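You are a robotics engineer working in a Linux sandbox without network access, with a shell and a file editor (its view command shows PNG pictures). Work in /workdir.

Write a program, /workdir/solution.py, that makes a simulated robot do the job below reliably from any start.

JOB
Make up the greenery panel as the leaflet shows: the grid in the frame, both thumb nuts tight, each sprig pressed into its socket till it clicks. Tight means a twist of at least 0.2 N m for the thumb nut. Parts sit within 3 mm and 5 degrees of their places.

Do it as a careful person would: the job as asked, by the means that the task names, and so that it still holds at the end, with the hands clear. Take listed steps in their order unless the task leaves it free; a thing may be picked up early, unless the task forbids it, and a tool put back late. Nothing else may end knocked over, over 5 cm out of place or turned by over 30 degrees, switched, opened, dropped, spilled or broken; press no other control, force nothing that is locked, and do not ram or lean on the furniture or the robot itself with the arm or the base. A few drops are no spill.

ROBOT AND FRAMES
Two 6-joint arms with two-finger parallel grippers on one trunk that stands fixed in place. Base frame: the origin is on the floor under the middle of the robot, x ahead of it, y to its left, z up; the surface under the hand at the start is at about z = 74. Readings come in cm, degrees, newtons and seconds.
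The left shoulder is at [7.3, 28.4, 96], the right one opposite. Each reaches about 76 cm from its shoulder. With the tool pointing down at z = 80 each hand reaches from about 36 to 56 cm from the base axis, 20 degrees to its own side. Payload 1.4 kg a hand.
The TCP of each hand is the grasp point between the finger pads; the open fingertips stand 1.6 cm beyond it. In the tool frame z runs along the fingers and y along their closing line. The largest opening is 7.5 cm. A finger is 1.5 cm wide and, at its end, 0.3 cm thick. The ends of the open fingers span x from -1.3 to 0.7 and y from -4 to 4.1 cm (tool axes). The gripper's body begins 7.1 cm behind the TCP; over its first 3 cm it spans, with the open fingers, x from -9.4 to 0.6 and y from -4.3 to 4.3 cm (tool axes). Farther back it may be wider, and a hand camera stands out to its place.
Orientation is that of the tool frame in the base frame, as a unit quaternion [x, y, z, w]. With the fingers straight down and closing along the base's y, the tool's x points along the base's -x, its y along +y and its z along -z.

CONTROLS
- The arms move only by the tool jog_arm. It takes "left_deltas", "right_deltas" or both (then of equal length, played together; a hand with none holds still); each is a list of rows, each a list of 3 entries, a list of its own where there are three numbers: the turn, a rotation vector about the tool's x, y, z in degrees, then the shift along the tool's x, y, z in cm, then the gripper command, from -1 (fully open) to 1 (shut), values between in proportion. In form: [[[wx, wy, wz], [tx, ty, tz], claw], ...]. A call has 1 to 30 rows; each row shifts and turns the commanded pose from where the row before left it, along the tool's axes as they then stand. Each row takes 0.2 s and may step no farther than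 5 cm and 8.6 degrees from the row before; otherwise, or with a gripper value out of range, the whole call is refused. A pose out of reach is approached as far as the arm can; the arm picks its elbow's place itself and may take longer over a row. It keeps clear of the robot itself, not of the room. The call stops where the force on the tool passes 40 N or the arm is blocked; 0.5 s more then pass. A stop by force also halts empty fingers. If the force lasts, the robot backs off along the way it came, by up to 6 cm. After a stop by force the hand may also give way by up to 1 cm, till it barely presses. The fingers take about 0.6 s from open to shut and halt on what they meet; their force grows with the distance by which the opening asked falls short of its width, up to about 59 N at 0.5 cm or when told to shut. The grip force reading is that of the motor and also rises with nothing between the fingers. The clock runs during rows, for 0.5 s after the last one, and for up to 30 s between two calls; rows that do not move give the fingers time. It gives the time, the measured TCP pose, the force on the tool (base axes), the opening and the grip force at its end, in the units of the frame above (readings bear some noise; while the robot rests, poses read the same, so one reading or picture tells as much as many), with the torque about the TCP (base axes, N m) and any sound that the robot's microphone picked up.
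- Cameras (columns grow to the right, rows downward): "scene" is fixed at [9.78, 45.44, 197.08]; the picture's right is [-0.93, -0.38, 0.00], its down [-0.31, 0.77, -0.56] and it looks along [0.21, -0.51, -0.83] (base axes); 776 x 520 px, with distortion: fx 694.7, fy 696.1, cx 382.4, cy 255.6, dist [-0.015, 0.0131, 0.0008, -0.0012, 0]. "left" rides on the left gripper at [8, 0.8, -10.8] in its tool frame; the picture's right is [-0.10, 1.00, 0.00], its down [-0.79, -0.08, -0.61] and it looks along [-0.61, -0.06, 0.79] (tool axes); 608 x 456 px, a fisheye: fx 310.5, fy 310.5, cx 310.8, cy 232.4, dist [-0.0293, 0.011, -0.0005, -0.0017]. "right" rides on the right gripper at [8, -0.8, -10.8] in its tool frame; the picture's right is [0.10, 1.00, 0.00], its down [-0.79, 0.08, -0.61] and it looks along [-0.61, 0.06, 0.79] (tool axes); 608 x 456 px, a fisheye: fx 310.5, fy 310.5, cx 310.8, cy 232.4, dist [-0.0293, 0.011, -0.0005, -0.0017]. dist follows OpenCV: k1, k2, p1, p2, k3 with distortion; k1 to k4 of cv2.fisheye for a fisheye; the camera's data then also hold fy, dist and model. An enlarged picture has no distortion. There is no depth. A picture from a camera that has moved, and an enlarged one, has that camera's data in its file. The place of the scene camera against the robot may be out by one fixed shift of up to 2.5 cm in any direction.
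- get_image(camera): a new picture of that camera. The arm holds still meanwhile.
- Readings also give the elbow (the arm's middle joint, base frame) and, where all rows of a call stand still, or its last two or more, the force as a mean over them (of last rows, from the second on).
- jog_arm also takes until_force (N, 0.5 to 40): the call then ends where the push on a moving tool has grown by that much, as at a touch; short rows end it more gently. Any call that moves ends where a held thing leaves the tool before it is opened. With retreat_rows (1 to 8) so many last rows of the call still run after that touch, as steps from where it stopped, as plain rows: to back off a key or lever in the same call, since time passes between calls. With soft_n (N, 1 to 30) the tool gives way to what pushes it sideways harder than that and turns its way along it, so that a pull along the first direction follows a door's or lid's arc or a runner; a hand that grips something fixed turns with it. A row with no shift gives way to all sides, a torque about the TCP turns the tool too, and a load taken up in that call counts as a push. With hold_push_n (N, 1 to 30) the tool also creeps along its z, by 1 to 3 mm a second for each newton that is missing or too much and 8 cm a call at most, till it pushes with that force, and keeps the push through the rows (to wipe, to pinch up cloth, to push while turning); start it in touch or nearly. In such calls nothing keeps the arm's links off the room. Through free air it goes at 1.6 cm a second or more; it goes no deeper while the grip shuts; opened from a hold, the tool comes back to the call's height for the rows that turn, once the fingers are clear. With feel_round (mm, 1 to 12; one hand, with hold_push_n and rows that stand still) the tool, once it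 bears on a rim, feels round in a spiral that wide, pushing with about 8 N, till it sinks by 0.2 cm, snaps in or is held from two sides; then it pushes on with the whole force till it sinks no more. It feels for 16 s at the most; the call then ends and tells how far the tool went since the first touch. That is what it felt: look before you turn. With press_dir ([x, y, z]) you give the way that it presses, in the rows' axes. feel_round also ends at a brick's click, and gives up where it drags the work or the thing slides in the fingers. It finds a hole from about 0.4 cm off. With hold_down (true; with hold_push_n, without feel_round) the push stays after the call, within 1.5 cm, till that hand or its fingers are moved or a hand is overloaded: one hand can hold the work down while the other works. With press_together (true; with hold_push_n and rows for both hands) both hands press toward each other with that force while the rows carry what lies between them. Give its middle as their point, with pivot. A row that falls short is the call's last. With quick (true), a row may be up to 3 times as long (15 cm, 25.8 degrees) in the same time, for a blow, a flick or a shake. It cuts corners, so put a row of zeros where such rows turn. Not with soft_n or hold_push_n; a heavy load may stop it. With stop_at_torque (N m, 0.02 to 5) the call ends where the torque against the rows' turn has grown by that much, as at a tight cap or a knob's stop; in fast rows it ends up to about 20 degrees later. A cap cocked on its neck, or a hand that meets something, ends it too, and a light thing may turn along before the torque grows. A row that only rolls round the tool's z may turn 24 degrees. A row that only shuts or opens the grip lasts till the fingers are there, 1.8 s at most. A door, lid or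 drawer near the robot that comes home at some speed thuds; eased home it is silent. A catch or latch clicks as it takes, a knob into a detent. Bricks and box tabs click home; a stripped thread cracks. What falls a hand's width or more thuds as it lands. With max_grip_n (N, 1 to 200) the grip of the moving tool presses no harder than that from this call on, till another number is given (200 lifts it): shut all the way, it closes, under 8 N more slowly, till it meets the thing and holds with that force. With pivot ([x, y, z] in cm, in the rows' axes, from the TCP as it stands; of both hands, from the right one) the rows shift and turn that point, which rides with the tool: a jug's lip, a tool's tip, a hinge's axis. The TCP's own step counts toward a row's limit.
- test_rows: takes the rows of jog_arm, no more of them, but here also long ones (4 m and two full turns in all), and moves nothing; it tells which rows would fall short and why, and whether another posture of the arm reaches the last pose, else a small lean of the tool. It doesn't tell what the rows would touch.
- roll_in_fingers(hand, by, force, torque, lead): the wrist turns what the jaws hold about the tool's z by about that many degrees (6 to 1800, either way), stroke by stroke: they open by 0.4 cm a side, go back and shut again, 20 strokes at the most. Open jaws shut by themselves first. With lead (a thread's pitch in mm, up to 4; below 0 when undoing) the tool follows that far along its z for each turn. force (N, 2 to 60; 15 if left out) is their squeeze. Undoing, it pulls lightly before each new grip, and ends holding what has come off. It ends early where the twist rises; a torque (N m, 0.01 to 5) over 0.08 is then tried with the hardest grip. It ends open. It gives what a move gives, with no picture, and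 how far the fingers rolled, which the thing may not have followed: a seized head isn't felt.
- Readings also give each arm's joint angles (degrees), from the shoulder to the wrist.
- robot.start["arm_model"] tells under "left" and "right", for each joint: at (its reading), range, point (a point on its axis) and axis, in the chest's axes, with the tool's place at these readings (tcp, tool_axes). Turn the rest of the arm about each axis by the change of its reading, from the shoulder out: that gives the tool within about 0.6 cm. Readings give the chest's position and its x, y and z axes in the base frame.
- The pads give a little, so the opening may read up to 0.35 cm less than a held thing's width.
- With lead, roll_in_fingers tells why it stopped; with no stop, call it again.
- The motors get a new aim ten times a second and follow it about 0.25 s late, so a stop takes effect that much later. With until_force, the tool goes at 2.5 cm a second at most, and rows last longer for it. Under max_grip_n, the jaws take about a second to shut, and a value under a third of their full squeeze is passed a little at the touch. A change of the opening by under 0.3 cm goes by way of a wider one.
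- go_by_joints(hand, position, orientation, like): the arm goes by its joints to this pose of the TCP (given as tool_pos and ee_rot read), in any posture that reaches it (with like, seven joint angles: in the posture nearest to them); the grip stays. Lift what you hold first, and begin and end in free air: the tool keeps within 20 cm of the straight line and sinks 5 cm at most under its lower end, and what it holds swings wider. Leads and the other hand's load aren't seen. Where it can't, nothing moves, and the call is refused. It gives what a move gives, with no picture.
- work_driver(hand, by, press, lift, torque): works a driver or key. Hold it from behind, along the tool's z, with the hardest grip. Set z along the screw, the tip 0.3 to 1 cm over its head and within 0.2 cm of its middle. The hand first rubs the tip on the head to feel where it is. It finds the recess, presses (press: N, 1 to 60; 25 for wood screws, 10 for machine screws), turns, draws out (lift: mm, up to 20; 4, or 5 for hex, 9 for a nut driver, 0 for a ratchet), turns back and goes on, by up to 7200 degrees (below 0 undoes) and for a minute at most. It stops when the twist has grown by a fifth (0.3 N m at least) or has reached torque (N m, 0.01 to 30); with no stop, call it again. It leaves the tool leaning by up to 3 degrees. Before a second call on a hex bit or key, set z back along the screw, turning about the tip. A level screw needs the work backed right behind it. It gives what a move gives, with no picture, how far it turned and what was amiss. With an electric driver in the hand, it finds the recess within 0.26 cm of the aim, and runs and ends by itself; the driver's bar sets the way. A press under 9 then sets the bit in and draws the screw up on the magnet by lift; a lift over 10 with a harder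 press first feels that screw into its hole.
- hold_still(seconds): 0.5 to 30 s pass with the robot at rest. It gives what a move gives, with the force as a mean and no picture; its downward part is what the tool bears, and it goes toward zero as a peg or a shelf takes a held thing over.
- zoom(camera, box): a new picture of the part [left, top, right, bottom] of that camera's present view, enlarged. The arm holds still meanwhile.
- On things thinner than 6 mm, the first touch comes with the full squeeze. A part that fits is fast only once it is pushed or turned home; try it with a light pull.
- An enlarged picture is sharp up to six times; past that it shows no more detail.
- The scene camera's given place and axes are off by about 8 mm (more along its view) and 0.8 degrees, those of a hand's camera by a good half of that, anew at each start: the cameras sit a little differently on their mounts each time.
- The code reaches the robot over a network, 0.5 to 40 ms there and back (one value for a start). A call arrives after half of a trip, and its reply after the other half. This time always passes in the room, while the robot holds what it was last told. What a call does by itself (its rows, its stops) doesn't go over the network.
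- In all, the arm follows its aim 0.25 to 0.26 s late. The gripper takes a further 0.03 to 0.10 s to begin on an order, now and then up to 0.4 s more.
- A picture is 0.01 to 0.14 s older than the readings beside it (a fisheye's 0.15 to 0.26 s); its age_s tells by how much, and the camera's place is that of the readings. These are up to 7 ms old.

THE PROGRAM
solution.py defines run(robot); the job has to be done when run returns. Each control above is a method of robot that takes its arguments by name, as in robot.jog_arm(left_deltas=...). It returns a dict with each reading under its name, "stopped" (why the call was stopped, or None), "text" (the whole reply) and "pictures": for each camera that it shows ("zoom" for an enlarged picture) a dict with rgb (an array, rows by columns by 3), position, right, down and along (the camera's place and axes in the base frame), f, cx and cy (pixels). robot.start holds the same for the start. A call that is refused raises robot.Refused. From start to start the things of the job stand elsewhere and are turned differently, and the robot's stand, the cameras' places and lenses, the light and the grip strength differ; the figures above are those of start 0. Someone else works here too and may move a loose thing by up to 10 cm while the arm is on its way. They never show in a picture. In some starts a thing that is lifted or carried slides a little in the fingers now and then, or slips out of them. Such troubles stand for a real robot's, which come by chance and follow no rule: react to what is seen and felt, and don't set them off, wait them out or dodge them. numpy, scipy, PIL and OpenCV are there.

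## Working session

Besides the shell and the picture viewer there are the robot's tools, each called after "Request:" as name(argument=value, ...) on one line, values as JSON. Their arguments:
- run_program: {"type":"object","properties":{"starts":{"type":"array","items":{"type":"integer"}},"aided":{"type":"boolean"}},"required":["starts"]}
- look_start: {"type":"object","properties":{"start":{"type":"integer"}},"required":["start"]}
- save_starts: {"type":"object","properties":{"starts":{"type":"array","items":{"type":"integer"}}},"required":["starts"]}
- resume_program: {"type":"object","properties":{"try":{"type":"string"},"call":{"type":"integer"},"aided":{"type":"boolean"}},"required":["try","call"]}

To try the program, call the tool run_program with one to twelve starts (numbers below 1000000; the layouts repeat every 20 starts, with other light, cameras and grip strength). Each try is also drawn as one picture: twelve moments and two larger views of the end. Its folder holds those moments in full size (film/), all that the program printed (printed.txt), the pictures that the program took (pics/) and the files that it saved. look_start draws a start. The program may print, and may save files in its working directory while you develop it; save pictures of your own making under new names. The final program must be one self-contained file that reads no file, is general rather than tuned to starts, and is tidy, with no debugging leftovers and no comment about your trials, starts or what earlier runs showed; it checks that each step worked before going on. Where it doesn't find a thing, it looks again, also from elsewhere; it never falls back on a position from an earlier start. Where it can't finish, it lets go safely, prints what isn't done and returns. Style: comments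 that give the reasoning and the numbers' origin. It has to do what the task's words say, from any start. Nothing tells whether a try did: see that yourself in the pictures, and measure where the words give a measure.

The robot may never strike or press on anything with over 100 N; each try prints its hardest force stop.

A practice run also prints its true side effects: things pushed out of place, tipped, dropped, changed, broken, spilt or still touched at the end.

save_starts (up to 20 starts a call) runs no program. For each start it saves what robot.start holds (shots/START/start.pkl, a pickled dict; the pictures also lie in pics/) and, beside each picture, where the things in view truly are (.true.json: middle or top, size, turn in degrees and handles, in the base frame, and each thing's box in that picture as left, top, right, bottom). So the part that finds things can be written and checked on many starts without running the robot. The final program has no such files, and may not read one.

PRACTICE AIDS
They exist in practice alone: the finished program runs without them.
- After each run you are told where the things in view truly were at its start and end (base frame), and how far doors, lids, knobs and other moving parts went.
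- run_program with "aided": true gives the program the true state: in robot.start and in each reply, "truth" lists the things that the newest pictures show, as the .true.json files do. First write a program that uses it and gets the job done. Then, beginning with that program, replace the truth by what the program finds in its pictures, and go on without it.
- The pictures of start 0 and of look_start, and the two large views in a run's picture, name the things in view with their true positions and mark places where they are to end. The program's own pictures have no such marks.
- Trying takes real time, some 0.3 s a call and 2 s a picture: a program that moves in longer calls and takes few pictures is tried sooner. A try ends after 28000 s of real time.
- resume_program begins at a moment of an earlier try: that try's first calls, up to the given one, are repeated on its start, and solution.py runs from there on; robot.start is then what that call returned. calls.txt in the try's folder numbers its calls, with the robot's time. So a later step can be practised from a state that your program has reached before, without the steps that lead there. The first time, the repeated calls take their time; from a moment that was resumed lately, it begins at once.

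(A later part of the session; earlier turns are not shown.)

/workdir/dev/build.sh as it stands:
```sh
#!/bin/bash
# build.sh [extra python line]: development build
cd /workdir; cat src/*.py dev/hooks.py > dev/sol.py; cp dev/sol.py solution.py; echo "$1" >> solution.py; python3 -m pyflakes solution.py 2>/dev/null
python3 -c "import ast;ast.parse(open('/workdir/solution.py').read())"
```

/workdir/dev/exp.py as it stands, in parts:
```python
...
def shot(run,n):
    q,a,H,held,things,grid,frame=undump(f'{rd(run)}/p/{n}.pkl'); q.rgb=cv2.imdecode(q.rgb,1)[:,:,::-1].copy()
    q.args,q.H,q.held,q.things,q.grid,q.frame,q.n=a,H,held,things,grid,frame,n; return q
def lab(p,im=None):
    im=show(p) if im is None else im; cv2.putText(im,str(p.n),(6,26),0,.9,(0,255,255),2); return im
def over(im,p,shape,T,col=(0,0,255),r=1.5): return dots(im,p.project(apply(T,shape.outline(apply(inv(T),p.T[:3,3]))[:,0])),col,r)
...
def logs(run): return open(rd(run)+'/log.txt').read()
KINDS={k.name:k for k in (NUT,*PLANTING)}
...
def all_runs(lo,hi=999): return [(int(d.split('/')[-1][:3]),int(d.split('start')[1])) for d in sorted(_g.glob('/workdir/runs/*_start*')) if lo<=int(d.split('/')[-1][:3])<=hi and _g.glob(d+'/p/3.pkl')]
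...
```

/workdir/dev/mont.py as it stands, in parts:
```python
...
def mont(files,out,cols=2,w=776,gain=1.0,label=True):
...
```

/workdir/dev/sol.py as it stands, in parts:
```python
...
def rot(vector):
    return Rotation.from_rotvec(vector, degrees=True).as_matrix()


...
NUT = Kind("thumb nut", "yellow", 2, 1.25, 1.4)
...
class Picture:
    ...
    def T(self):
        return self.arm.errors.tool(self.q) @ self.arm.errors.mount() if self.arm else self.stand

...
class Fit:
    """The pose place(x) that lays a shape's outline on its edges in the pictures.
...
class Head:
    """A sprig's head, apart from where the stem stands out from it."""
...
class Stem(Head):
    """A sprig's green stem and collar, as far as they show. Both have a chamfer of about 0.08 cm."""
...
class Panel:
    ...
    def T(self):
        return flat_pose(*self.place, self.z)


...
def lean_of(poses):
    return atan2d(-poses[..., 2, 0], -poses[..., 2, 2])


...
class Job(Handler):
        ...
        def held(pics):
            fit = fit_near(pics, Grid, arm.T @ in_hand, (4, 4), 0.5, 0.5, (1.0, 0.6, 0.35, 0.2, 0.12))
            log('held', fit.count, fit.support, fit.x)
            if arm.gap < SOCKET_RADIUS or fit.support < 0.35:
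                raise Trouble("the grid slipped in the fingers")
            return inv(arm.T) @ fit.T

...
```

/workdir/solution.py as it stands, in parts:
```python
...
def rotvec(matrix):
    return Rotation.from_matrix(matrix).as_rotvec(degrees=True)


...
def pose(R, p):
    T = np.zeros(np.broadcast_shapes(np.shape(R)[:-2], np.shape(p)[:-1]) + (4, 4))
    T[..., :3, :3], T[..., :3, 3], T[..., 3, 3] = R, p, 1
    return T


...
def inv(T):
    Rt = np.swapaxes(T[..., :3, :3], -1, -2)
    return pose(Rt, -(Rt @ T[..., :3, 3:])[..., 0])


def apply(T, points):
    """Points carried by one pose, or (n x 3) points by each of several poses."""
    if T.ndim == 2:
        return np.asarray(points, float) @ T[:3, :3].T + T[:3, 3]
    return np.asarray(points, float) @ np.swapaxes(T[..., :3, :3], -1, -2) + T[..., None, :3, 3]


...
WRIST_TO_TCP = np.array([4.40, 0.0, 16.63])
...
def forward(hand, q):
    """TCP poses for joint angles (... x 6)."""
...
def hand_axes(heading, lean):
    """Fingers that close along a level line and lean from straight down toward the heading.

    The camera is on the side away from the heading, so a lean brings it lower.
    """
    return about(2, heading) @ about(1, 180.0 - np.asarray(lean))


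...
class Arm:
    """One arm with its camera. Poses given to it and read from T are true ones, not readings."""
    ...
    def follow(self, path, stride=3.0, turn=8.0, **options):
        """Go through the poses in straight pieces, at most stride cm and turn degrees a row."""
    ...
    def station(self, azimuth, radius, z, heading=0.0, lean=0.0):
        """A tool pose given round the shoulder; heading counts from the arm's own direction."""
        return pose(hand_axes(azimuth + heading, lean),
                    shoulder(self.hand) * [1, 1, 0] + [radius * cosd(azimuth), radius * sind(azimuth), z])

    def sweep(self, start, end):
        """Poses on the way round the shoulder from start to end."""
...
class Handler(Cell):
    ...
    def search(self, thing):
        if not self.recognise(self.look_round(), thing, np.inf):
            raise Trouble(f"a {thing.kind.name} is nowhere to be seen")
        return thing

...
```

```bash
cd /workdir/dev && cat v.py w.py path.py; python3 v.py 29 41 4 500 653 657 662 666 671 675 684 700; grep -nE "^(65[3-9]|66[0-6])[ .:]" ../runs/029_start41/calls.txt | cut -c1-200
```

```text
# v.py run start cols width n...
from exp import *
a=list(map(int,sys.argv[1:])); mont([lab(shot(a[:2],n)) for n in a[4:]],'/workdir/view/a.png',a[2],a[3])
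# w.py run start cols width n...: pictures, with the held thing's predicted outline
from exp import *
a=list(map(int,sys.argv[1:])); ims=[]
for n in a[4:]:
    p=shot(a[:2],n); im=lab(p)
    if p.held: over(im,p,Nut if p.held.kind==NUT else Stem(KINDS[p.held.kind.name]),p.arm.T@p.H)
    ims.append(im)
mont(ims,'/workdir/view/a.png',a[2],a[3])
# path.py run start cp a b: replay the travel between two pictures
from exp import *
r,s,cp,a,b=map(int,sys.argv[1:]); run=(r,s)
job,left,_=undump(rd(run)+f'/cp{cp}.pkl')
p,q=shot(run,a),shot(run,b)
arm=job.arms[p.arm.hand=='right']; job.busy=arm; arm.errors=p.arm.errors
class Done(Exception): pass
def follow(path,*a,**k):
    path=np.array(path); c=job.clearance(arm,path,arm.gap); P,room=hand_points(arm.hand,arm.gap)
    for T,cc in zip(path,c):
        i=(job.room.distance(apply(T,P))-room).argmin()
        print('  ',T[:3,3],inverse(arm.hand,arm.errors.reading(T)).round(),round(cc,1),P[i],apply(T,P[i]))
    raise Done
arm.follow=follow; sol.log=lambda *a:None
arm.q=p.arm.q; arm.gap=q.arm.gap; job.things=q.things
try: job.travel(arm,q.arm.T)
except Done: pass
653:653 965.2 s get_image
654:654 965.2 s zoom
655:655 971.2 s jog_arm
656:656 971.9 s jog_arm
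657:657 971.9 s get_image
658:658 972.0 s zoom
659:659 973.5 s jog_arm
660:660 976.2 s jog_arm
661:661 977.0 s jog_arm
662:662 977.0 s zoom
663:663 978.0 s jog_arm
664:664 980.1 s jog_arm
665:665 980.8 s jog_arm
666:666 980.9 s get_image
```

View /workdir/view/a.png

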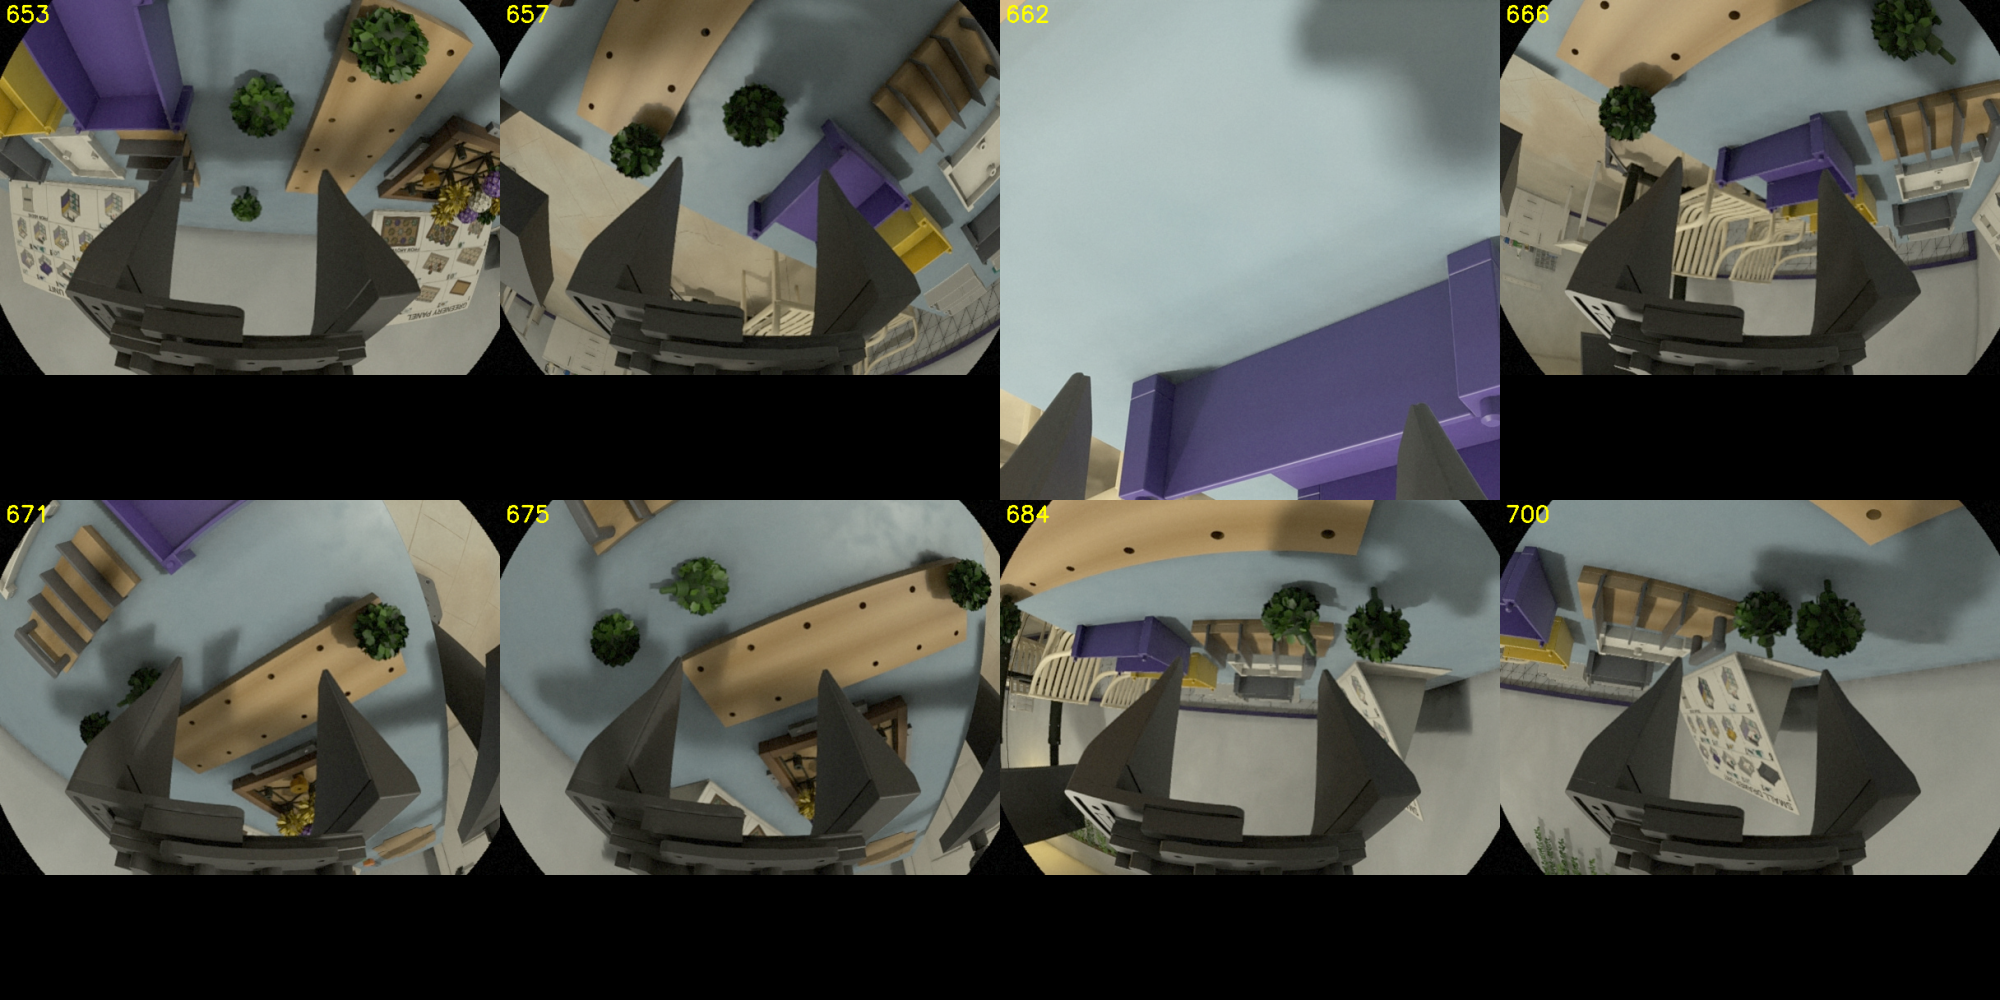

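```bash
cd /workdir/dev && cat > t2.py <<'E'
from exp import *
ims=[]
for run,ns in (((29,59),(957,960,1115,1118)),((29,43),(503,506,517,769))):
    for n in ns:
        p=shot(run,n); im=lab(p)
        if p.held: over(im,p,Stem(KINDS[p.held.kind.name]),p.arm.T@p.H)
        ims.append(im); print(n,p.arm.q.round(),p.arm.T[:3,3],lean_of(p.arm.T).round(),p.arm.T[2,1].round(2),(p.arm.T@p.H)[:3,2])
mont(ims,'/workdir/view/a.png',4,500)
E
python3 t2.py
```

```text
957 [ 22.  66.  52.  20. 109.  43.] [66.18 -7.59 80.44] 44.0 0.27 [-0.01 -0.    1.  ]
960 [38. 61. 57. 21. 77. 12.] [51.24 12.06 81.55] 40.0 0.28 [0. 0. 1.]
1115 [ 21.  80.  40.  -3.  79. -38.] [72.76 -2.3  80.24] 61.0 -0.5 [0. 0. 1.]
1118 [ 37.  36. 122. -33.  68. -47.] [43.64  3.45 81.36] 53.0 -0.5 [0.01 0.   1.  ]
503 [-18.  70.  47.   9. 107.  13.] [ 68.53 -55.99  80.31] 52.0 0.0 [ 0.01 -0.    1.  ]
506 [ -7.  21. 128.   5.  45. -58.] [ 43.53 -26.01  81.93] 50.0 0.01 [0.01 0.   1.  ]
517 [ -7.  23. 131.  -0.  44. -58.] [ 43.11 -25.85  80.34] 52.0 0.01 [-0.   -0.02  1.  ]
769 [  1.  23. 114.  27. 106.  46.] [ 42.95 -32.11  81.8 ] 20.0 -0.0 [0.   0.01 1.  ]
```

View /workdir/view/a.png

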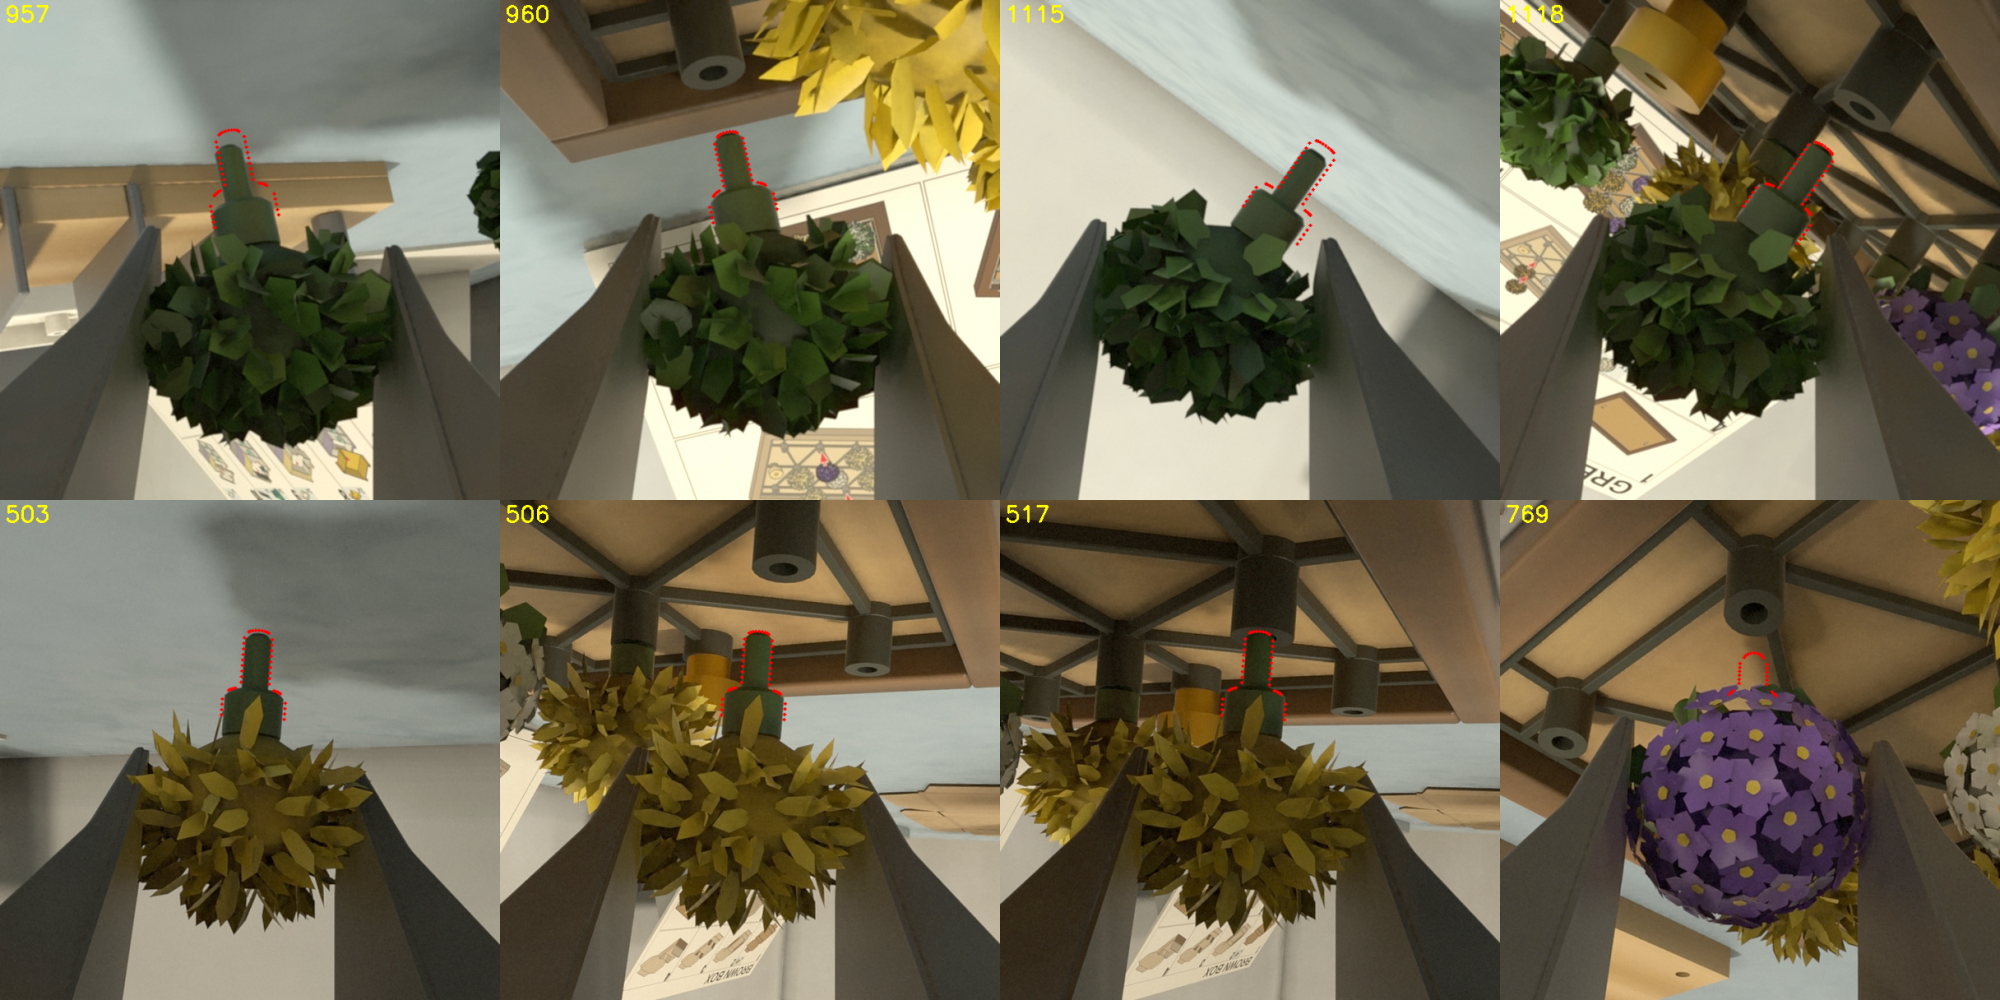

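```bash
cd /workdir/dev && grep -h "robot's body" ../runs/0[12]*/log.txt ../runs/*/printed.txt | cut -c1-200 | sort | uniq -c | sort -rn | head; grep -h "out of reach" ../runs/02[0-9]*/log.txt | cut -c1-220 | tail -20; cat > t3.py <<'E'
from exp import *
for q in ([64.55,37.96,92.26,40.23,132.01,80.55],):
    T=forward('right',q); print(T, 'cam',T@[9,0,-12.8,1],'wrist',apply(T,-WRIST_TO_TCP))
p=shot((29,43),689); print(p.arm.q,p.arm.T, p.arm.T@[9,0,-12.8,1])
E
python3 t3.py; grep -n "test_rows" -l *.py ../runs/*/solution.py | head
```

```text
      1 right hand would fall short: row 17, 18, 19, 20, 21, 22, 23, 24, 25, 26, 27, 28, 29, 30 (row 17: the arm would meet the robot's body; short by 0.6 cm and 0.0 degrees; no clear posture reaches the last
      1 right hand would fall short: row 1, 2, 3, 4, 5, 6, 7, 8, 9, 10, 11, 12, 13, 14, 15, 16, 17, 18, 19, 20, 21, 22, 23, 24, 25, 26, 27, 28, 29, 30 (row 1: the arm would meet the robot's body; short by 1.3
      1 right hand out of reach, approached as far as the arm can: row 1 (row 1: the arm would meet the robot's body; short by 1.4 cm and 1.0 degrees)
      1  t 4.5 p [ 24.15 -27.65  93.56] F [1.4, 0.7, 1.5] M [0.04, 0.02, 0.02] gap 7.51 0.0 | right hand out of reach, approached as far as the arm can: row 1 (row 1: the arm would meet the robot's body; shor
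      1  t 3.8 p [ 24.15 -27.65  93.56] F [1.1, -0.1, 1.2] M [-0.02, 0.03, 0.05] gap 7.51 0.0 | right hand out of reach, approached as far as the arm can: row 1 (row 1: the arm would meet the robot's body; sh
      1  t 3.1 p [ 24.15 -27.65  93.57] F [1.5, 0.1, 0.4] M [0.01, 0.02, 0.01] gap 7.51 0.1 | right hand out of reach, approached as far as the arm can: row 6 (row 6: the arm would meet the robot's body; shor
      1   NOTE 693 right hand out of reach, approached as far as the arm can: row 1 (row 1: the arm would meet the robot's body; short by 1.0 cm and 0.0 degrees)
      1   NOTE 691 right hand out of reach, approached as far as the arm can: row 5 (row 5: the arm would meet the robot's body; short by 0.3 cm and 4.0 degrees)
      1   NOTE 109 right hand out of reach, approached as far as the arm can: row 26 (row 26: the arm would meet the robot's body; short by 0.7 cm and 0.0 degrees)
  NOTE 540 left hand out of reach, approached as far as the arm can: row 1 (row 1: the arm can't take that pose from this posture; short by 0.0 cm and 3.0 degrees)
  NOTE 373 left hand out of reach, approached as far as the arm can: row 1 (row 1: the arm can't take that pose from this posture; short by 0.0 cm and 3.0 degrees)
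  NOTE 109 right hand out of reach, approached as far as the arm can: row 26 (row 26: the arm would meet the robot's body; short by 0.7 cm and 0.0 degrees)
TROUBLE a boxwood sprig is out of reach
  NOTE 691 right hand out of reach, approached as far as the arm can: row 5 (row 5: the arm would meet the robot's body; short by 0.3 cm and 4.0 degrees)
  NOTE 693 right hand out of reach, approached as far as the arm can: row 1 (row 1: the arm would meet the robot's body; short by 1.0 cm and 0.0 degrees)
  NOTE 1148 right hand out of reach, approached as far as the arm can: row 21 (row 21: joint 4 at its end (1 is at the shoulder); short by 0.5 cm and 3.0 degrees)
[[-0.68  0.32  0.66 31.99]
 [ 0.27  0.95 -0.18  6.21]
 [-0.68  0.06 -0.73 83.11]
 [ 0.    0.    0.    1.  ]] cam [17.42 10.88 86.38  1.  ] wrist [24.07  7.96 98.28]
[ 65.71  44.33  82.55  53.67 135.04  95.15] [[-0.61  0.5   0.61 33.67]
 [ 0.35  0.86 -0.36  4.37]
 [-0.71 -0.   -0.7  81.97]
 [ 0.    0.    0.    1.  ]] [20.33 12.12 84.6   1.  ]
../runs/003_start32/solution.py
../runs/017_start24/solution.py
```

```bash
cd /workdir && cat src/*.py > solution.py && cat >> solution.py <<'E'

def log(*a): pass
def run(robot):
    import re
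    arm = Arm(robot, 'right'); L = Arm(robot, 'left')
    L.follow(L.sweep(L.T, L.station(35, 22, 96, 15, 0)), 4.5, 8.5)
    cam = np.array([9.0, -0.8, -12.8])
    for heading, lean in ((0, 45), (0, 15)):
      print('lean', lean)
      for y in range(-60, 30, 6):
        out = []
        for z in (82, 85, 88, 91, 94, 98, 104):
            R = hand_axes(heading, lean)
            T = pose(R, np.array([28, y, z]) - R @ cam)
            d = inv(arm.reading) @ T
            rows = [[[0, 0, 0], d[:3, 3].tolist(), -1], [rotvec(d[:3, :3]).tolist(), [0, 0, 0], -1]]
            rows += [[[0, 0, 0], (np.array([-1.0, 0, 0]) @ R).tolist(), -1]] * 26
            try: t = robot.test_rows(right_deltas=rows)['text']
            except robot.Refused as e: t = str(e)
            if y == 12 and z == 85: print(t)
            m = re.search(r'row (\d+): ([^;]*);', t)
            out.append('  -   ' if not m else f'{30 - int(m[1]):3d}' + ('B  ' if 'body' in m[2] else m[2][6:7] + '? '))
        print(y, *out)
E
```

```text
(no output)
```

Request:
run_program(starts=[43])

```text
start 43: the program ran to its end; ended at 11 s after 211 calls; force stops 0; side effects: none; picture: runs/030_start43/film.png
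truly, at the start (base frame, cm): lattice grid middle [47.7, 7.2, 74.9], turned 1.0 degrees; thumb nut middle [39.6, -9.7, 75.0], turned -117.0 degrees; thumb nut middle [28.8, -33.5, 75.0], turned -34.0 degrees; boxwood sprig middle [44.2, -64.9, 76.7], turned -80.0 degrees; purple flower sprig middle [37.6, -46.9, 76.2], turned 36.0 degrees; yellow grass sprig middle [30.8, -47.0, 76.7], turned -117.0 degrees; boxwood sprig middle [29.7, -39.6, 76.7], turned 114.0 degrees; yellow grass sprig middle [62.5, -63.4, 76.7], turned 127.0 degrees; white flower sprig middle [34.8, -20.9, 76.7], turned -107.0 degrees; yellow grass sprig middle [70.1, -54.7, 76.7], turned -46.0 degrees; boxwood sprig middle [30.0, -27.8, 76.7], turned 99.0 degrees; yellow grass sprig middle [42.5, -56.3, 77.1], turned -90.0 degrees; purple flower sprig middle [37.7, -63.3, 76.7], turned 95.0 degrees; boxwood sprig middle [28.7, -62.3, 76.7], turned -160.0 degrees; purple tier middle [35.7, -75.0, 76.5], turned -90.0 degrees; sprig holder middle [45.2, -53.0, 74.8], turned -90.0 degrees
truly, at the end (base frame, cm): lattice grid middle [47.7, 7.2, 74.9], turned 1.0 degrees; thumb nut middle [39.6, -9.7, 75.0], turned -117.0 degrees; thumb nut middle [28.8, -33.5, 75.0], turned -34.0 degrees; boxwood sprig middle [44.2, -64.9, 76.7], turned -80.0 degrees; purple flower sprig middle [37.6, -46.9, 76.2], turned 36.0 degrees; yellow grass sprig middle [30.8, -47.0, 76.7], turned -117.0 degrees; boxwood sprig middle [29.7, -39.6, 76.7], turned 114.0 degrees; yellow grass sprig middle [62.5, -63.4, 76.7], turned 127.0 degrees; white flower sprig middle [34.8, -20.9, 76.7], turned -107.0 degrees; yellow grass sprig middle [70.1, -54.7, 76.7], turned -46.0 degrees; boxwood sprig middle [30.0, -27.8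, 76.7], turned 99.0 degrees; yellow grass sprig middle [42.5, -56.3, 77.1], turned -90.0 degrees; purple flower sprig middle [37.7, -63.3, 76.7], turned 95.0 degrees; boxwood sprig middle [28.7, -62.3, 76.7], turned -160.0 degrees; brown box right back ear middle [31.5, 46.0, 74.1], turned to 0.0 degrees (shut 90.0, open 0.0); brown box right lid wing middle [32.5, 34.9, 74.1], turned to 0.0 degrees (shut 90.0, open 0.0)
truly, parts that move: brown box right back ear turns from 90 (shut) to 0 (open) degrees: 0 at the start, 0 to 0 on the way, 0 at the end; brown box right lid wing turns from 90 (shut) to 0 (open) degrees: 0 at the start, 0 to 0 on the way, 0 at the end
lean 45
-60   -      -      -     294?   294?   294?   294? 
-54   -      -      -      -      -     294?   294? 
-48   5B     5B     2B     -      -      -     294? 
-42  16B    16B     2B     -      -      -     294? 
-36  16B    16B    10B     9B    10B     9B    294? 
-30  16B    16B    10B    11B    12B    13B    294? 
-24  16B    16B    10B     8B    10B    11B    294? 
-18  16B    16B     7B     -      -      -     294? 
-12  16B    16B     2B     -      -      -     294? 
-6  16B    16B     2B     -      -     294?   294? 
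0  16B    16B    294?   294?   294?   294?   294? 
6  294?   294?   294?   294?   294?   294?   294? 
right hand would fall short: row 1, 2, 14, 15, 16, 17, 18, 19, 20, 21, 22, 23, 24, 25, 26, 27, 28 (row 1: joint 4 at its end (1 is at the shoulder); short by 8.6 cm and 0.0 degrees; no clear posture reaches the last pose from here)
12  294?   294?   294?   294?   294?   294?   294? 
18  294?   294?   294?   294?   294?   294?   294? 
24  294?   294?   294?   294?   294?   294?   294? 
lean 15
-60   -      -      -      -      -      -     294? 
-54   -      -      -      -      -      -      -   
-48   3B     6B     6B     6B     5B     -      -   
-42  17B    17B    15B     6B     5B     -      -   
-36  17B    17B    15B     9B     9B     9B     -   
-30  17B    17B    15B    10B    13B    13B     9B  
-24  17B    17B    15B     9B    10B    10B     -   
-18  17B    17B    14B     6B     5B     -      -   
-12  17B    17B    15B     6B     5B     -      -   
-6  17B    17B    15B     6B     5B     -      -   
0  17B    17B    15B     6B     5B     -     294? 
6  17B    17B    15B    29m?   294?   294?   294? 
right hand would fall short: row 1, 2, 13, 14, 15, 16, 17, 18, 19, 20, 21, 22, 23, 24, 25, 26, 27, 28 (row 1: the arm can't take that pose from this posture; short by 4.7 cm and 0.0 degrees; no clear posture reaches the last pose from here)
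12  29m?   29m?   29m?   294?   294?   294?   294? 
18  29m?   29m?   294?   294?   294?   294?   294? 
24  29m?   294?   29m?   294?   294?   294?   294?
```

```bash
cd /workdir && dev/build.sh >/dev/null; cd dev && cat > t4.py <<'E'
from exp import *
sol.log=lambda *a:None
rows=[]
for run in all_runs(24):
    L=logs(run).splitlines()
    for i,l in enumerate(L):
        if l.startswith('gap') :
            zs=[]
            res='?'
            for m in L[i+1:]:
                k=re.match(r'  #(\d+) zoom',m)
                if k: zs.append(int(k[1]))
                if m.startswith(' RIM') and res=='?': res='RIM'
                if m.startswith(' press'): res=('ok' if res=='?' else res) if 'snap' in m else 'NOCLICK'; break
                if m.startswith(('lay','==','stroke')): res='lay'; break
            if res=='lay' or len(zs)<2: continue
            a,b=shot(run,zs[0]),shot(run,zs[1])
            if a.held is None or a.held.kind==NUT: continue
            kind=KINDS[a.held.kind.name]
            up=(a.arm.T@a.H)[2,2]>0.99 and a.held.axis[2]>0.99
            out=[]
            for p in (a,b):
                T=p.arm.T; H=a.H
                def f(shape,spread,reaches,H): return Fit([p], shape, lambda x: T @ pose(rot([*x[:2], 0]) @ H[:3, :3], H[:3, 3] + x[2:]), spread, reaches)
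                head=f(Head(kind),[0,0,.3,.01,.3],(0.9,.6,.5),H)
                st=f(Stem(kind),[3,0.01,.2,.05,.2],(0.5,0.4,.25,.15,.1),H) if up else f(Stem(kind),[3,4,.08,.05,.08],(0.5,0.4,.25,.15,.1),inv(T)@head.T)
                v=np.array([.8,0,.6])
                out+= [head.x[2:]@v, st.x[2:]@v, st.support]
            print(run,zs[0],kind.name[:3],'up' if up else 'fa',int(lean_of(b.arm.T)),np.array(out),res,flush=True)
E
python3 t4.py
```

```text
(24, 48) 486 whi fa 49 [-0.02 -0.    0.96 -0.04 -0.01  0.9 ] ok
(24, 48) 526 yel up 26 [-0.07 -0.11  0.61 -0.2  -0.08  0.67] ok
(24, 48) 569 yel up 26 [-0.07 -0.13  1.    0.   -0.12  0.88] ok
(24, 48) 616 yel fa 38 [0.   0.09 0.81 0.05 0.06 0.78] ok
(24, 48) 662 yel up 36 [-0.13 -0.01  0.95 -0.02 -0.    1.  ] ok
(24, 48) 701 pur up 23 [ 0.06 -0.24  1.   -0.23 -0.22  0.97] ok
(24, 48) 743 pur up 27 [-0.31 -0.28  0.84 -0.32 -0.28  0.84] ok
(24, 48) 782 box up 25 [-0.55  0.    0.   -0.55  0.    0.  ] ok
(24, 48) 822 box up 26 [-0.19 -0.19  0.86 -0.23 -0.18  0.86] ok
(24, 48) 862 box up 27 [ 0.02 -0.    0.97  0.35  0.07  0.42] RIM
(24, 48) 914 box up 32 [-0.13 -0.28  1.   -0.12 -0.29  0.85] ok
(28, 34) 358 whi up 25 [ 0.08 -0.04  0.91 -0.05 -0.03  1.  ] ok
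(28, 34) 399 yel up 28 [-0.06 -0.03  1.    0.03 -0.02  1.  ] ok
(28, 34) 443 yel up 26 [-0.02 -0.07  0.84  0.   -0.06  0.84] ok
(28, 34) 484 yel up 24 [-0.07 -0.21  0.7  -0.06 -0.2   0.67] ok
(28, 34) 524 yel up 27 [ 0.06  0.11  0.9   0.09 -0.03  0.79] ok
(28, 34) 613 pur fa 27 [-0.12 -0.    1.   -0.03 -0.02  1.  ] RIM
(28, 34) 667 pur up 27 [-0.03 -0.01  0.97 -0.03 -0.    0.97] ok
(28, 34) 704 box up 34 [-0.1  -0.17  0.95 -0.17 -0.17  0.82] ok
(28, 34) 750 box up 29 [-0.27 -0.16  1.   -0.23 -0.14  0.85] ok
(28, 34) 787 box up 26 [-0.2  -0.22  0.91 -0.2  -0.22  0.91] ok
(28, 34) 825 box up 26 [-0.05 -0.13  0.97 -0.04 -0.13  0.97] ok
(28, 36) 415 whi fa 59 [-0.05  0.14  1.   -0.05  0.13  0.75] RIM
(28, 36) 459 yel up 27 [0.11 0.08 0.79 0.11 0.09 0.76] ok
(28, 36) 500 yel up 25 [ 0.05 -0.07  0.97  0.01 -0.07  0.88] ok
(28, 36) 537 yel up 30 [-0.02  0.11  0.73  0.1   0.1   0.64] ok
(28, 36) 573 yel up 43 [-0.18 -0.18  0.98 -0.11 -0.18  0.84] ok
(28, 36) 611 pur up 35 [-0.07 -0.11  0.8  -0.05 -0.1   0.78] ok
(28, 36) 650 pur up 19 [0.33 0.23 0.8  0.34 0.06 0.46] ok
(28, 36) 688 box up 32 [ 0.02 -0.14  0.93 -0.01 -0.13  0.85] ok
(28, 36) 725 box up 25 [-0.07 -0.16  1.   -0.05 -0.18  0.88] ok
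(28, 36) 762 box up 25 [ 0.03 -0.09  0.85  0.05 -0.07  0.79] ok
(28, 36) 798 box up 27 [-0.06 -0.04  0.97 -0.07 -0.04  0.97] ok
(29, 40) 338 whi up 27 [ 0.27 -0.02  0.91 -0.01 -0.02  0.94] ok
(29, 40) 467 yel fa 49 [-0.   -0.1   0.93  0.23 -0.04  0.29] ok
(29, 40) 506 yel up 26 [-0.02 -0.09  0.91 -0.03 -0.08  0.91] ok
(29, 40) 542 yel up 27 [-0.12 -0.12  0.91 -0.05 -0.11  0.85] ok
(29, 40) 578 yel up 28 [-0.13 -0.06  0.97  0.08 -0.05  0.91] ok
(29, 40) 614 pur up 37 [-0.19 -0.1   0.93 -0.18 -0.1   0.59] ok
(29, 40) 659 pur fa 43 [ 0.07 -0.04  0.93  0.06 -0.01  0.71] ok
(29, 40) 695 box up 26 [-0.14 -0.21  0.94 -0.05 -0.19  0.85] ok
(29, 40) 735 box up 26 [-0.15 -0.19  0.97 -0.13 -0.18  0.91] ok
(29, 40) 771 box up 26 [-0.02 -0.04  0.85 -0.07 -0.1   0.88] ok
(29, 40) 808 box up 28 [-0.07 -0.    0.88 -0.06  0.02  0.82] ok
(29, 41) 345 whi up 25 [-0.12 -0.2   0.89 -0.21 -0.23  0.86] RIM
(29, 41) 389 yel up 28 [-0.15 -0.1   0.97 -0.15 -0.09  1.  ] ok
(29, 41) 424 yel up 29 [-0.21 -0.15  0.85 -0.14 -0.04  0.67] ok
(29, 41) 465 yel up 40 [ 0.06 -0.15  1.    0.07 -0.14  0.91] ok
(29, 41) 502 yel up 27 [-0.1  -0.1   0.94 -0.07 -0.1   0.94] ok
(29, 41) 540 pur up 27 [-0.35 -0.33  0.87 -0.34 -0.32  0.82] ok
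(29, 41) 585 pur fa 26 [-0.14 -0.01  0.94  0.15 -0.02  1.  ] RIM
(29, 41) 631 box up 27 [-0.39 -0.36  0.83 -0.4  -0.33  0.83] ok
(29, 41) 749 box up 26 [-0.21 -0.26  0.89 -0.22 -0.26  0.86] ok
(29, 41) 788 box up 33 [-0.15 -0.24  0.95 -0.14 -0.25  0.93] ok
(29, 41) 1115 box fa 35 [-0.03 -0.03  0.95 -0.07 -0.    0.9 ] ok
(29, 42) 506 whi fa 25 [ 0.03 -0.04  0.91 -0.   -0.01  0.79] ok
(29, 42) 543 yel up 30 [-0.1   0.04  0.83 -0.09  0.02  0.83] ok
(29, 42) 582 yel up 28 [-0.09 -0.03  0.83 -0.09 -0.01  0.71] ok
(29, 42) 625 yel up 20 [-0.12 -0.05  0.89 -0.08 -0.05  0.89] ok
(29, 42) 664 yel up 27 [-0.22 -0.14  0.89 -0.17 -0.13  0.86] ok
(29, 42) 701 pur up 27 [-0.13 -0.13  0.98 -0.12 -0.13  0.95] ok
(29, 42) 744 pur up 26 [-0.03 -0.04  0.97 -0.05 -0.03  0.9 ] ok
(29, 42) 784 box up 26 [-0.02 -0.09  1.   -0.03 -0.09  0.97] ok
(29, 42) 821 box up 25 [-0.05 -0.11  0.9  -0.11 -0.1   0.92] ok
(29, 42) 859 box up 34 [-0.17 -0.22  1.   -0.13 -0.22  0.9 ] ok
(29, 42) 897 box up 27 [-0.13 -0.09  0.85 -0.11 -0.07  0.9 ] ok
(29, 43) 351 whi up 28 [-0.21 -0.15  1.   -0.17 -0.15  0.83] ok
(29, 43) 387 yel up 27 [-0.1  -0.11  0.82 -0.13 -0.1   0.79] ok
(29, 43) 423 yel up 44 [-0.04  0.05  1.   -0.04  0.03  0.88] ok
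(29, 43) 464 yel up 25 [-0.22 -0.28  0.85 -0.25 -0.27  0.85] ok
(29, 43) 503 yel up 50 [-0.02 -0.    1.   -0.06 -0.01  0.89] NOCLICK
(29, 43) 576 yel fa 29 [-0.07  0.06  0.85  0.17  0.02  0.87] ok
(29, 43) 715 pur up 22 [ 0.12 -0.17  0.94 -0.12 -0.16  0.91] ok
(29, 43) 766 pur fa 19 [0.02 0.   0.   0.02 0.   0.  ] NOCLICK
(29, 43) 828 pur fa 28 [-0.02  0.04  0.86 -0.03  0.03  0.69] ok
(29, 43) 866 box up 25 [ 0.01 -0.12  1.   -0.01 -0.13  1.  ] ok
(29, 43) 904 box up 27 [-0.08 -0.04  1.   -0.07 -0.03  1.  ] ok
(29, 43) 941 box up 26 [-0.07 -0.12  0.91 -0.07 -0.12  0.88] ok
(29, 43) 978 box up 26 [-0.1  -0.09  0.97 -0.09 -0.08  1.  ] ok
(29, 44) 355 whi up 28 [-0.15 -0.07  0.92 -0.15 -0.07  0.92] ok
(29, 44) 389 yel up 26 [-0.03 -0.12  1.   -0.01 -0.1   1.  ] ok
(29, 44) 425 yel up 24 [ 0.06 -0.11  1.   -0.02 -0.11  0.91] RIM
(29, 44) 474 yel up 29 [-0.17 -0.08  0.79 -0.17 -0.06  0.7 ] ok
(29, 44) 511 yel up 28 [-0.07  0.01  0.97 -0.01  0.    0.85] ok
(29, 44) 548 pur up 27 [-0.27 -0.29  1.   -0.28 -0.29  0.82] ok
(29, 44) 587 pur up 26 [-0.03 -0.09  0.79 -0.04 -0.09  0.79] ok
(29, 44) 626 box up 27 [-0.03 -0.03  0.91 -0.04 -0.02  0.91] RIM
(29, 44) 677 box up 26 [-0.06 -0.15  0.95 -0.08 -0.17  0.89] ok
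(29, 44) 712 box up 27 [-0.24 -0.23  0.95 -0.24 -0.21  0.97] ok
(29, 44) 748 box up 27 [-0.07 -0.01  0.83 -0.06 -0.01  0.83] ok
(29, 59) 467 whi up 58 [-0.08 -0.07  0.76 -0.04 -0.06  0.61] ok
(29, 59) 505 yel up 29 [-0.18 -0.01  0.79 -0.01 -0.    0.73] ok
(29, 59) 561 yel up 31 [ 0.04 -0.17  1.   -0.03 -0.16  0.82] ok
(29, 59) 736 yel fa 30 [-0.1   0.06  0.97 -0.09  0.06  1.  ] ok
(29, 59) 782 yel up 35 [-0.   -0.06  0.64 -0.05 -0.05  0.9 ] RIM
(29, 59) 828 pur up 27 [-0.19 -0.19  0.91 -0.23 -0.17  0.74] ok
(29, 59) 868 pur up 27 [-0.31 -0.27  0.85 -0.3  -0.27  0.79] ok
(29, 59) 913 box up 25 [-0.17 -0.26  0.8  -0.15 -0.25  0.77] ok
(29, 59) 957 box up 40 [-0.1  -0.25  0.91  0.02 -0.25  0.77] NOCLICK
(29, 59) 1033 box fa 51 [-0.04 -0.01  0.89 -0.03 -0.01  0.74] ok
(29, 59) 1076 box up 28 [-0.33 -0.22  1.   -0.32 -0.21  0.97] ok
(29, 59) 1115 box up 53 [ 0.09 -0.09  0.59  0.18 -0.13  0.61] NOCLICK
(29, 59) 1233 box fa 28 [-0.01  0.04  0.97 -0.06  0.05  0.86] ok
```

```bash
cd /workdir && for d in runs/02[4-9]_*; do grep -E "^(==| sunk| RIM)" $d/log.txt | awk -v d=${d#runs/} '/^==/{if(s~/RIM/)print d, n, s; s=""; n=$2} /^ /{s=s $0} END{if(s~/RIM/)print d,n,s}' | sed -E 's/ +/ /g'; done | cut -c1-420
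```

```text
024_start39 the sunk [ 0.05 0.01 -0.01] [0.3, -0.1, 5.7] RIM [ 0.07 -0.03 0.04] [ 0.14 -0.08 -0.05] sunk [-0. 0.07 -0.52] [-4.0, 1.4, 6.4]
024_start39 the sunk [-0.04 -0.01 -0.14] [-1.2, -2.2, 9.0] RIM [-0.04 -0.01 -0.02] [-0.01 0.05 -0.05] sunk [-0.01 -0.04 -0.33] [-0.7, -0.2, 7.8]
024_start48 the sunk [ 0.05 0.06 -0.02] [2.2, 1.3, 7.4] RIM [ 0.1 -0. 0.06] [ 0.19 0.07 -0.05] sunk [-0.02 -0.01 -0.44] [1.8, 0.6, 6.7]
024_start48 boxwood sunk [0.01 0.04 0.1 ] [-0.2, -0.6, 7.6] RIM [0.2 0.11 0.06] [ 0.28 0.23 -0.05] sunk [ 0.03 0.06 -0.73] [0.7, 0.4, 1.0]
028_start34 purple sunk [ 0.14 0.1 -0.1 ] [1.5, 1.5, 9.0] RIM [ 0.45 0.05 -0.11] [ 0.37 0.04 -0.05] sunk [ 0. 0.07 -0.6 ] [2.6, 1.8, -0.2]
028_start36 thumb sunk [ 0.01 0.02 -0.04] [2.4, -1.0, 8.5] RIM [0.1 0.02 0.05] [ 0.14 -0.07 -0.05] sunk [-0.03 -0.01 -0.42] [2.0, -0.8, 6.1]
028_start36 white sunk [ 0.01 -0.05 -0.26] [-10.6, -5.0, 10.3] RIM [-0.63 -0.26 -0.1 ] [-1. -0.34 -0.05] sunk [-0.56 -0.21 -0.84] [-8.8, -4.1, 4.0]
028_start39 thumb sunk [-0.07 -0.02 0.04] [-2.4, 0.9, 5.2] RIM [-0.07 0.02 0.05] [-0.02 -0.06 -0.05] sunk [-0.08 0.02 -0.12] [-3.6, 1.0, 12.3] RIM [-0.09 -0.01 -0. ] [-0.06 -0.05 -0.05] sunk [-0.02 -0.01 -0.02] [-0.4, -0.4, 7.4] RIM [-0.07 0.13 0.03] [-0.03 0.07 -0.05] sunk [ 0.03 -0.05 -0.43] [-1.0, 1.2, 6.0]
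029_start41 white sunk [ 0. -0. -0.18] [-3.0, 0.0, 8.2] RIM [ 0.1 -0.1 -0.18] [-0.05 -0.05 -0.05] sunk [-0.06 0.07 -0.71] [-1.8, -0.6, 0.9]
029_start41 purple sunk [-0.08 -0.05 0.14] [0.0, 0.3, 10.9] RIM [-0.01 -0.25 0.11] [ 0.12 -0.39 -0.05] sunk [-0. -0.03 -0.61] [-1.8, -0.2, 1.5]
029_start42 thumb sunk [-0.07 -0.01 -0.05] [-4.0, -2.0, 7.7] RIM [-0.05 0.02 0.06] [ 0.05 0.08 -0.05] sunk [-0.05 0.03 -0.04] [-3.7, -0.8, 6.8] RIM [-0.15 0.06 0. ] [-0.11 0.09 -0.05] sunk [-0.02 0.01 -0.01] [1.7, -0.2, 7.7] RIM [-0.06 0.05 0. ] [-0.01 0.08 -0.05] sunk [-0.03 -0.01 -0.52] [-2.3, -0.8, 7.3]
029_start42 thumb sunk [-0.07 -0.02 -0.05] [-4.2, 0.3, 9.9] RIM [-0.05 0.16 0.07] [ 0.08 0.14 -0.05] sunk [ 0.03 0.04 -0.41] [1.7, -1.1, 8.8]
029_start43 yellow sunk [ 0.01 0.06 -0.23] [-3.6, -3.8, 10.5] RIM [-0.01 -0.1 -0.22] [-0.23 -0.56 -0.05] sunk [ 0.06 -0.05 -0.72] [0.6, 1.2, 0.9]
029_start44 yellow sunk [ 0.03 0.07 -0.04] [0.6, -0.3, 6.2] RIM [-0.1 0.01 0.01] [-0.03 0.04 -0.05] sunk [-0.11 0.02 -0.78] [-2.5, -1.1, 0.8]
029_start44 boxwood sunk [0.04 0.01 0.03] [1.5, 0.4, 7.9] RIM [-0.01 0.22 0.07] [ 0.08 0.35 -0.05] sunk [ 0.02 0.07 -0.69] [0.1, 0.7, 1.3]
029_start59 thumb sunk [-0.02 0.11 -0.02] [1.9, 2.0, 7.4] RIM [0.05 0.02 0.05] [ 0.18 0.1 -0.05] sunk [ 0.03 0.04 -0.44] [1.2, 1.5, 6.3]
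029_start59 yellow sunk [-0.01 0.06 -0.12] [-0.9, -1.2, 6.9] RIM [ 0.04 0.06 -0.11] [-0.01 -0.02 -0.05] sunk [ 0.06 -0.09 -0.69] [-0.6, -1.5, 0.3]grep: runs/025_start34/log.txt: No such file or directory
grep: runs/026_start20/log.txt: No such file or directory
grep: runs/027_start39/log.txt: No such file or directory
```

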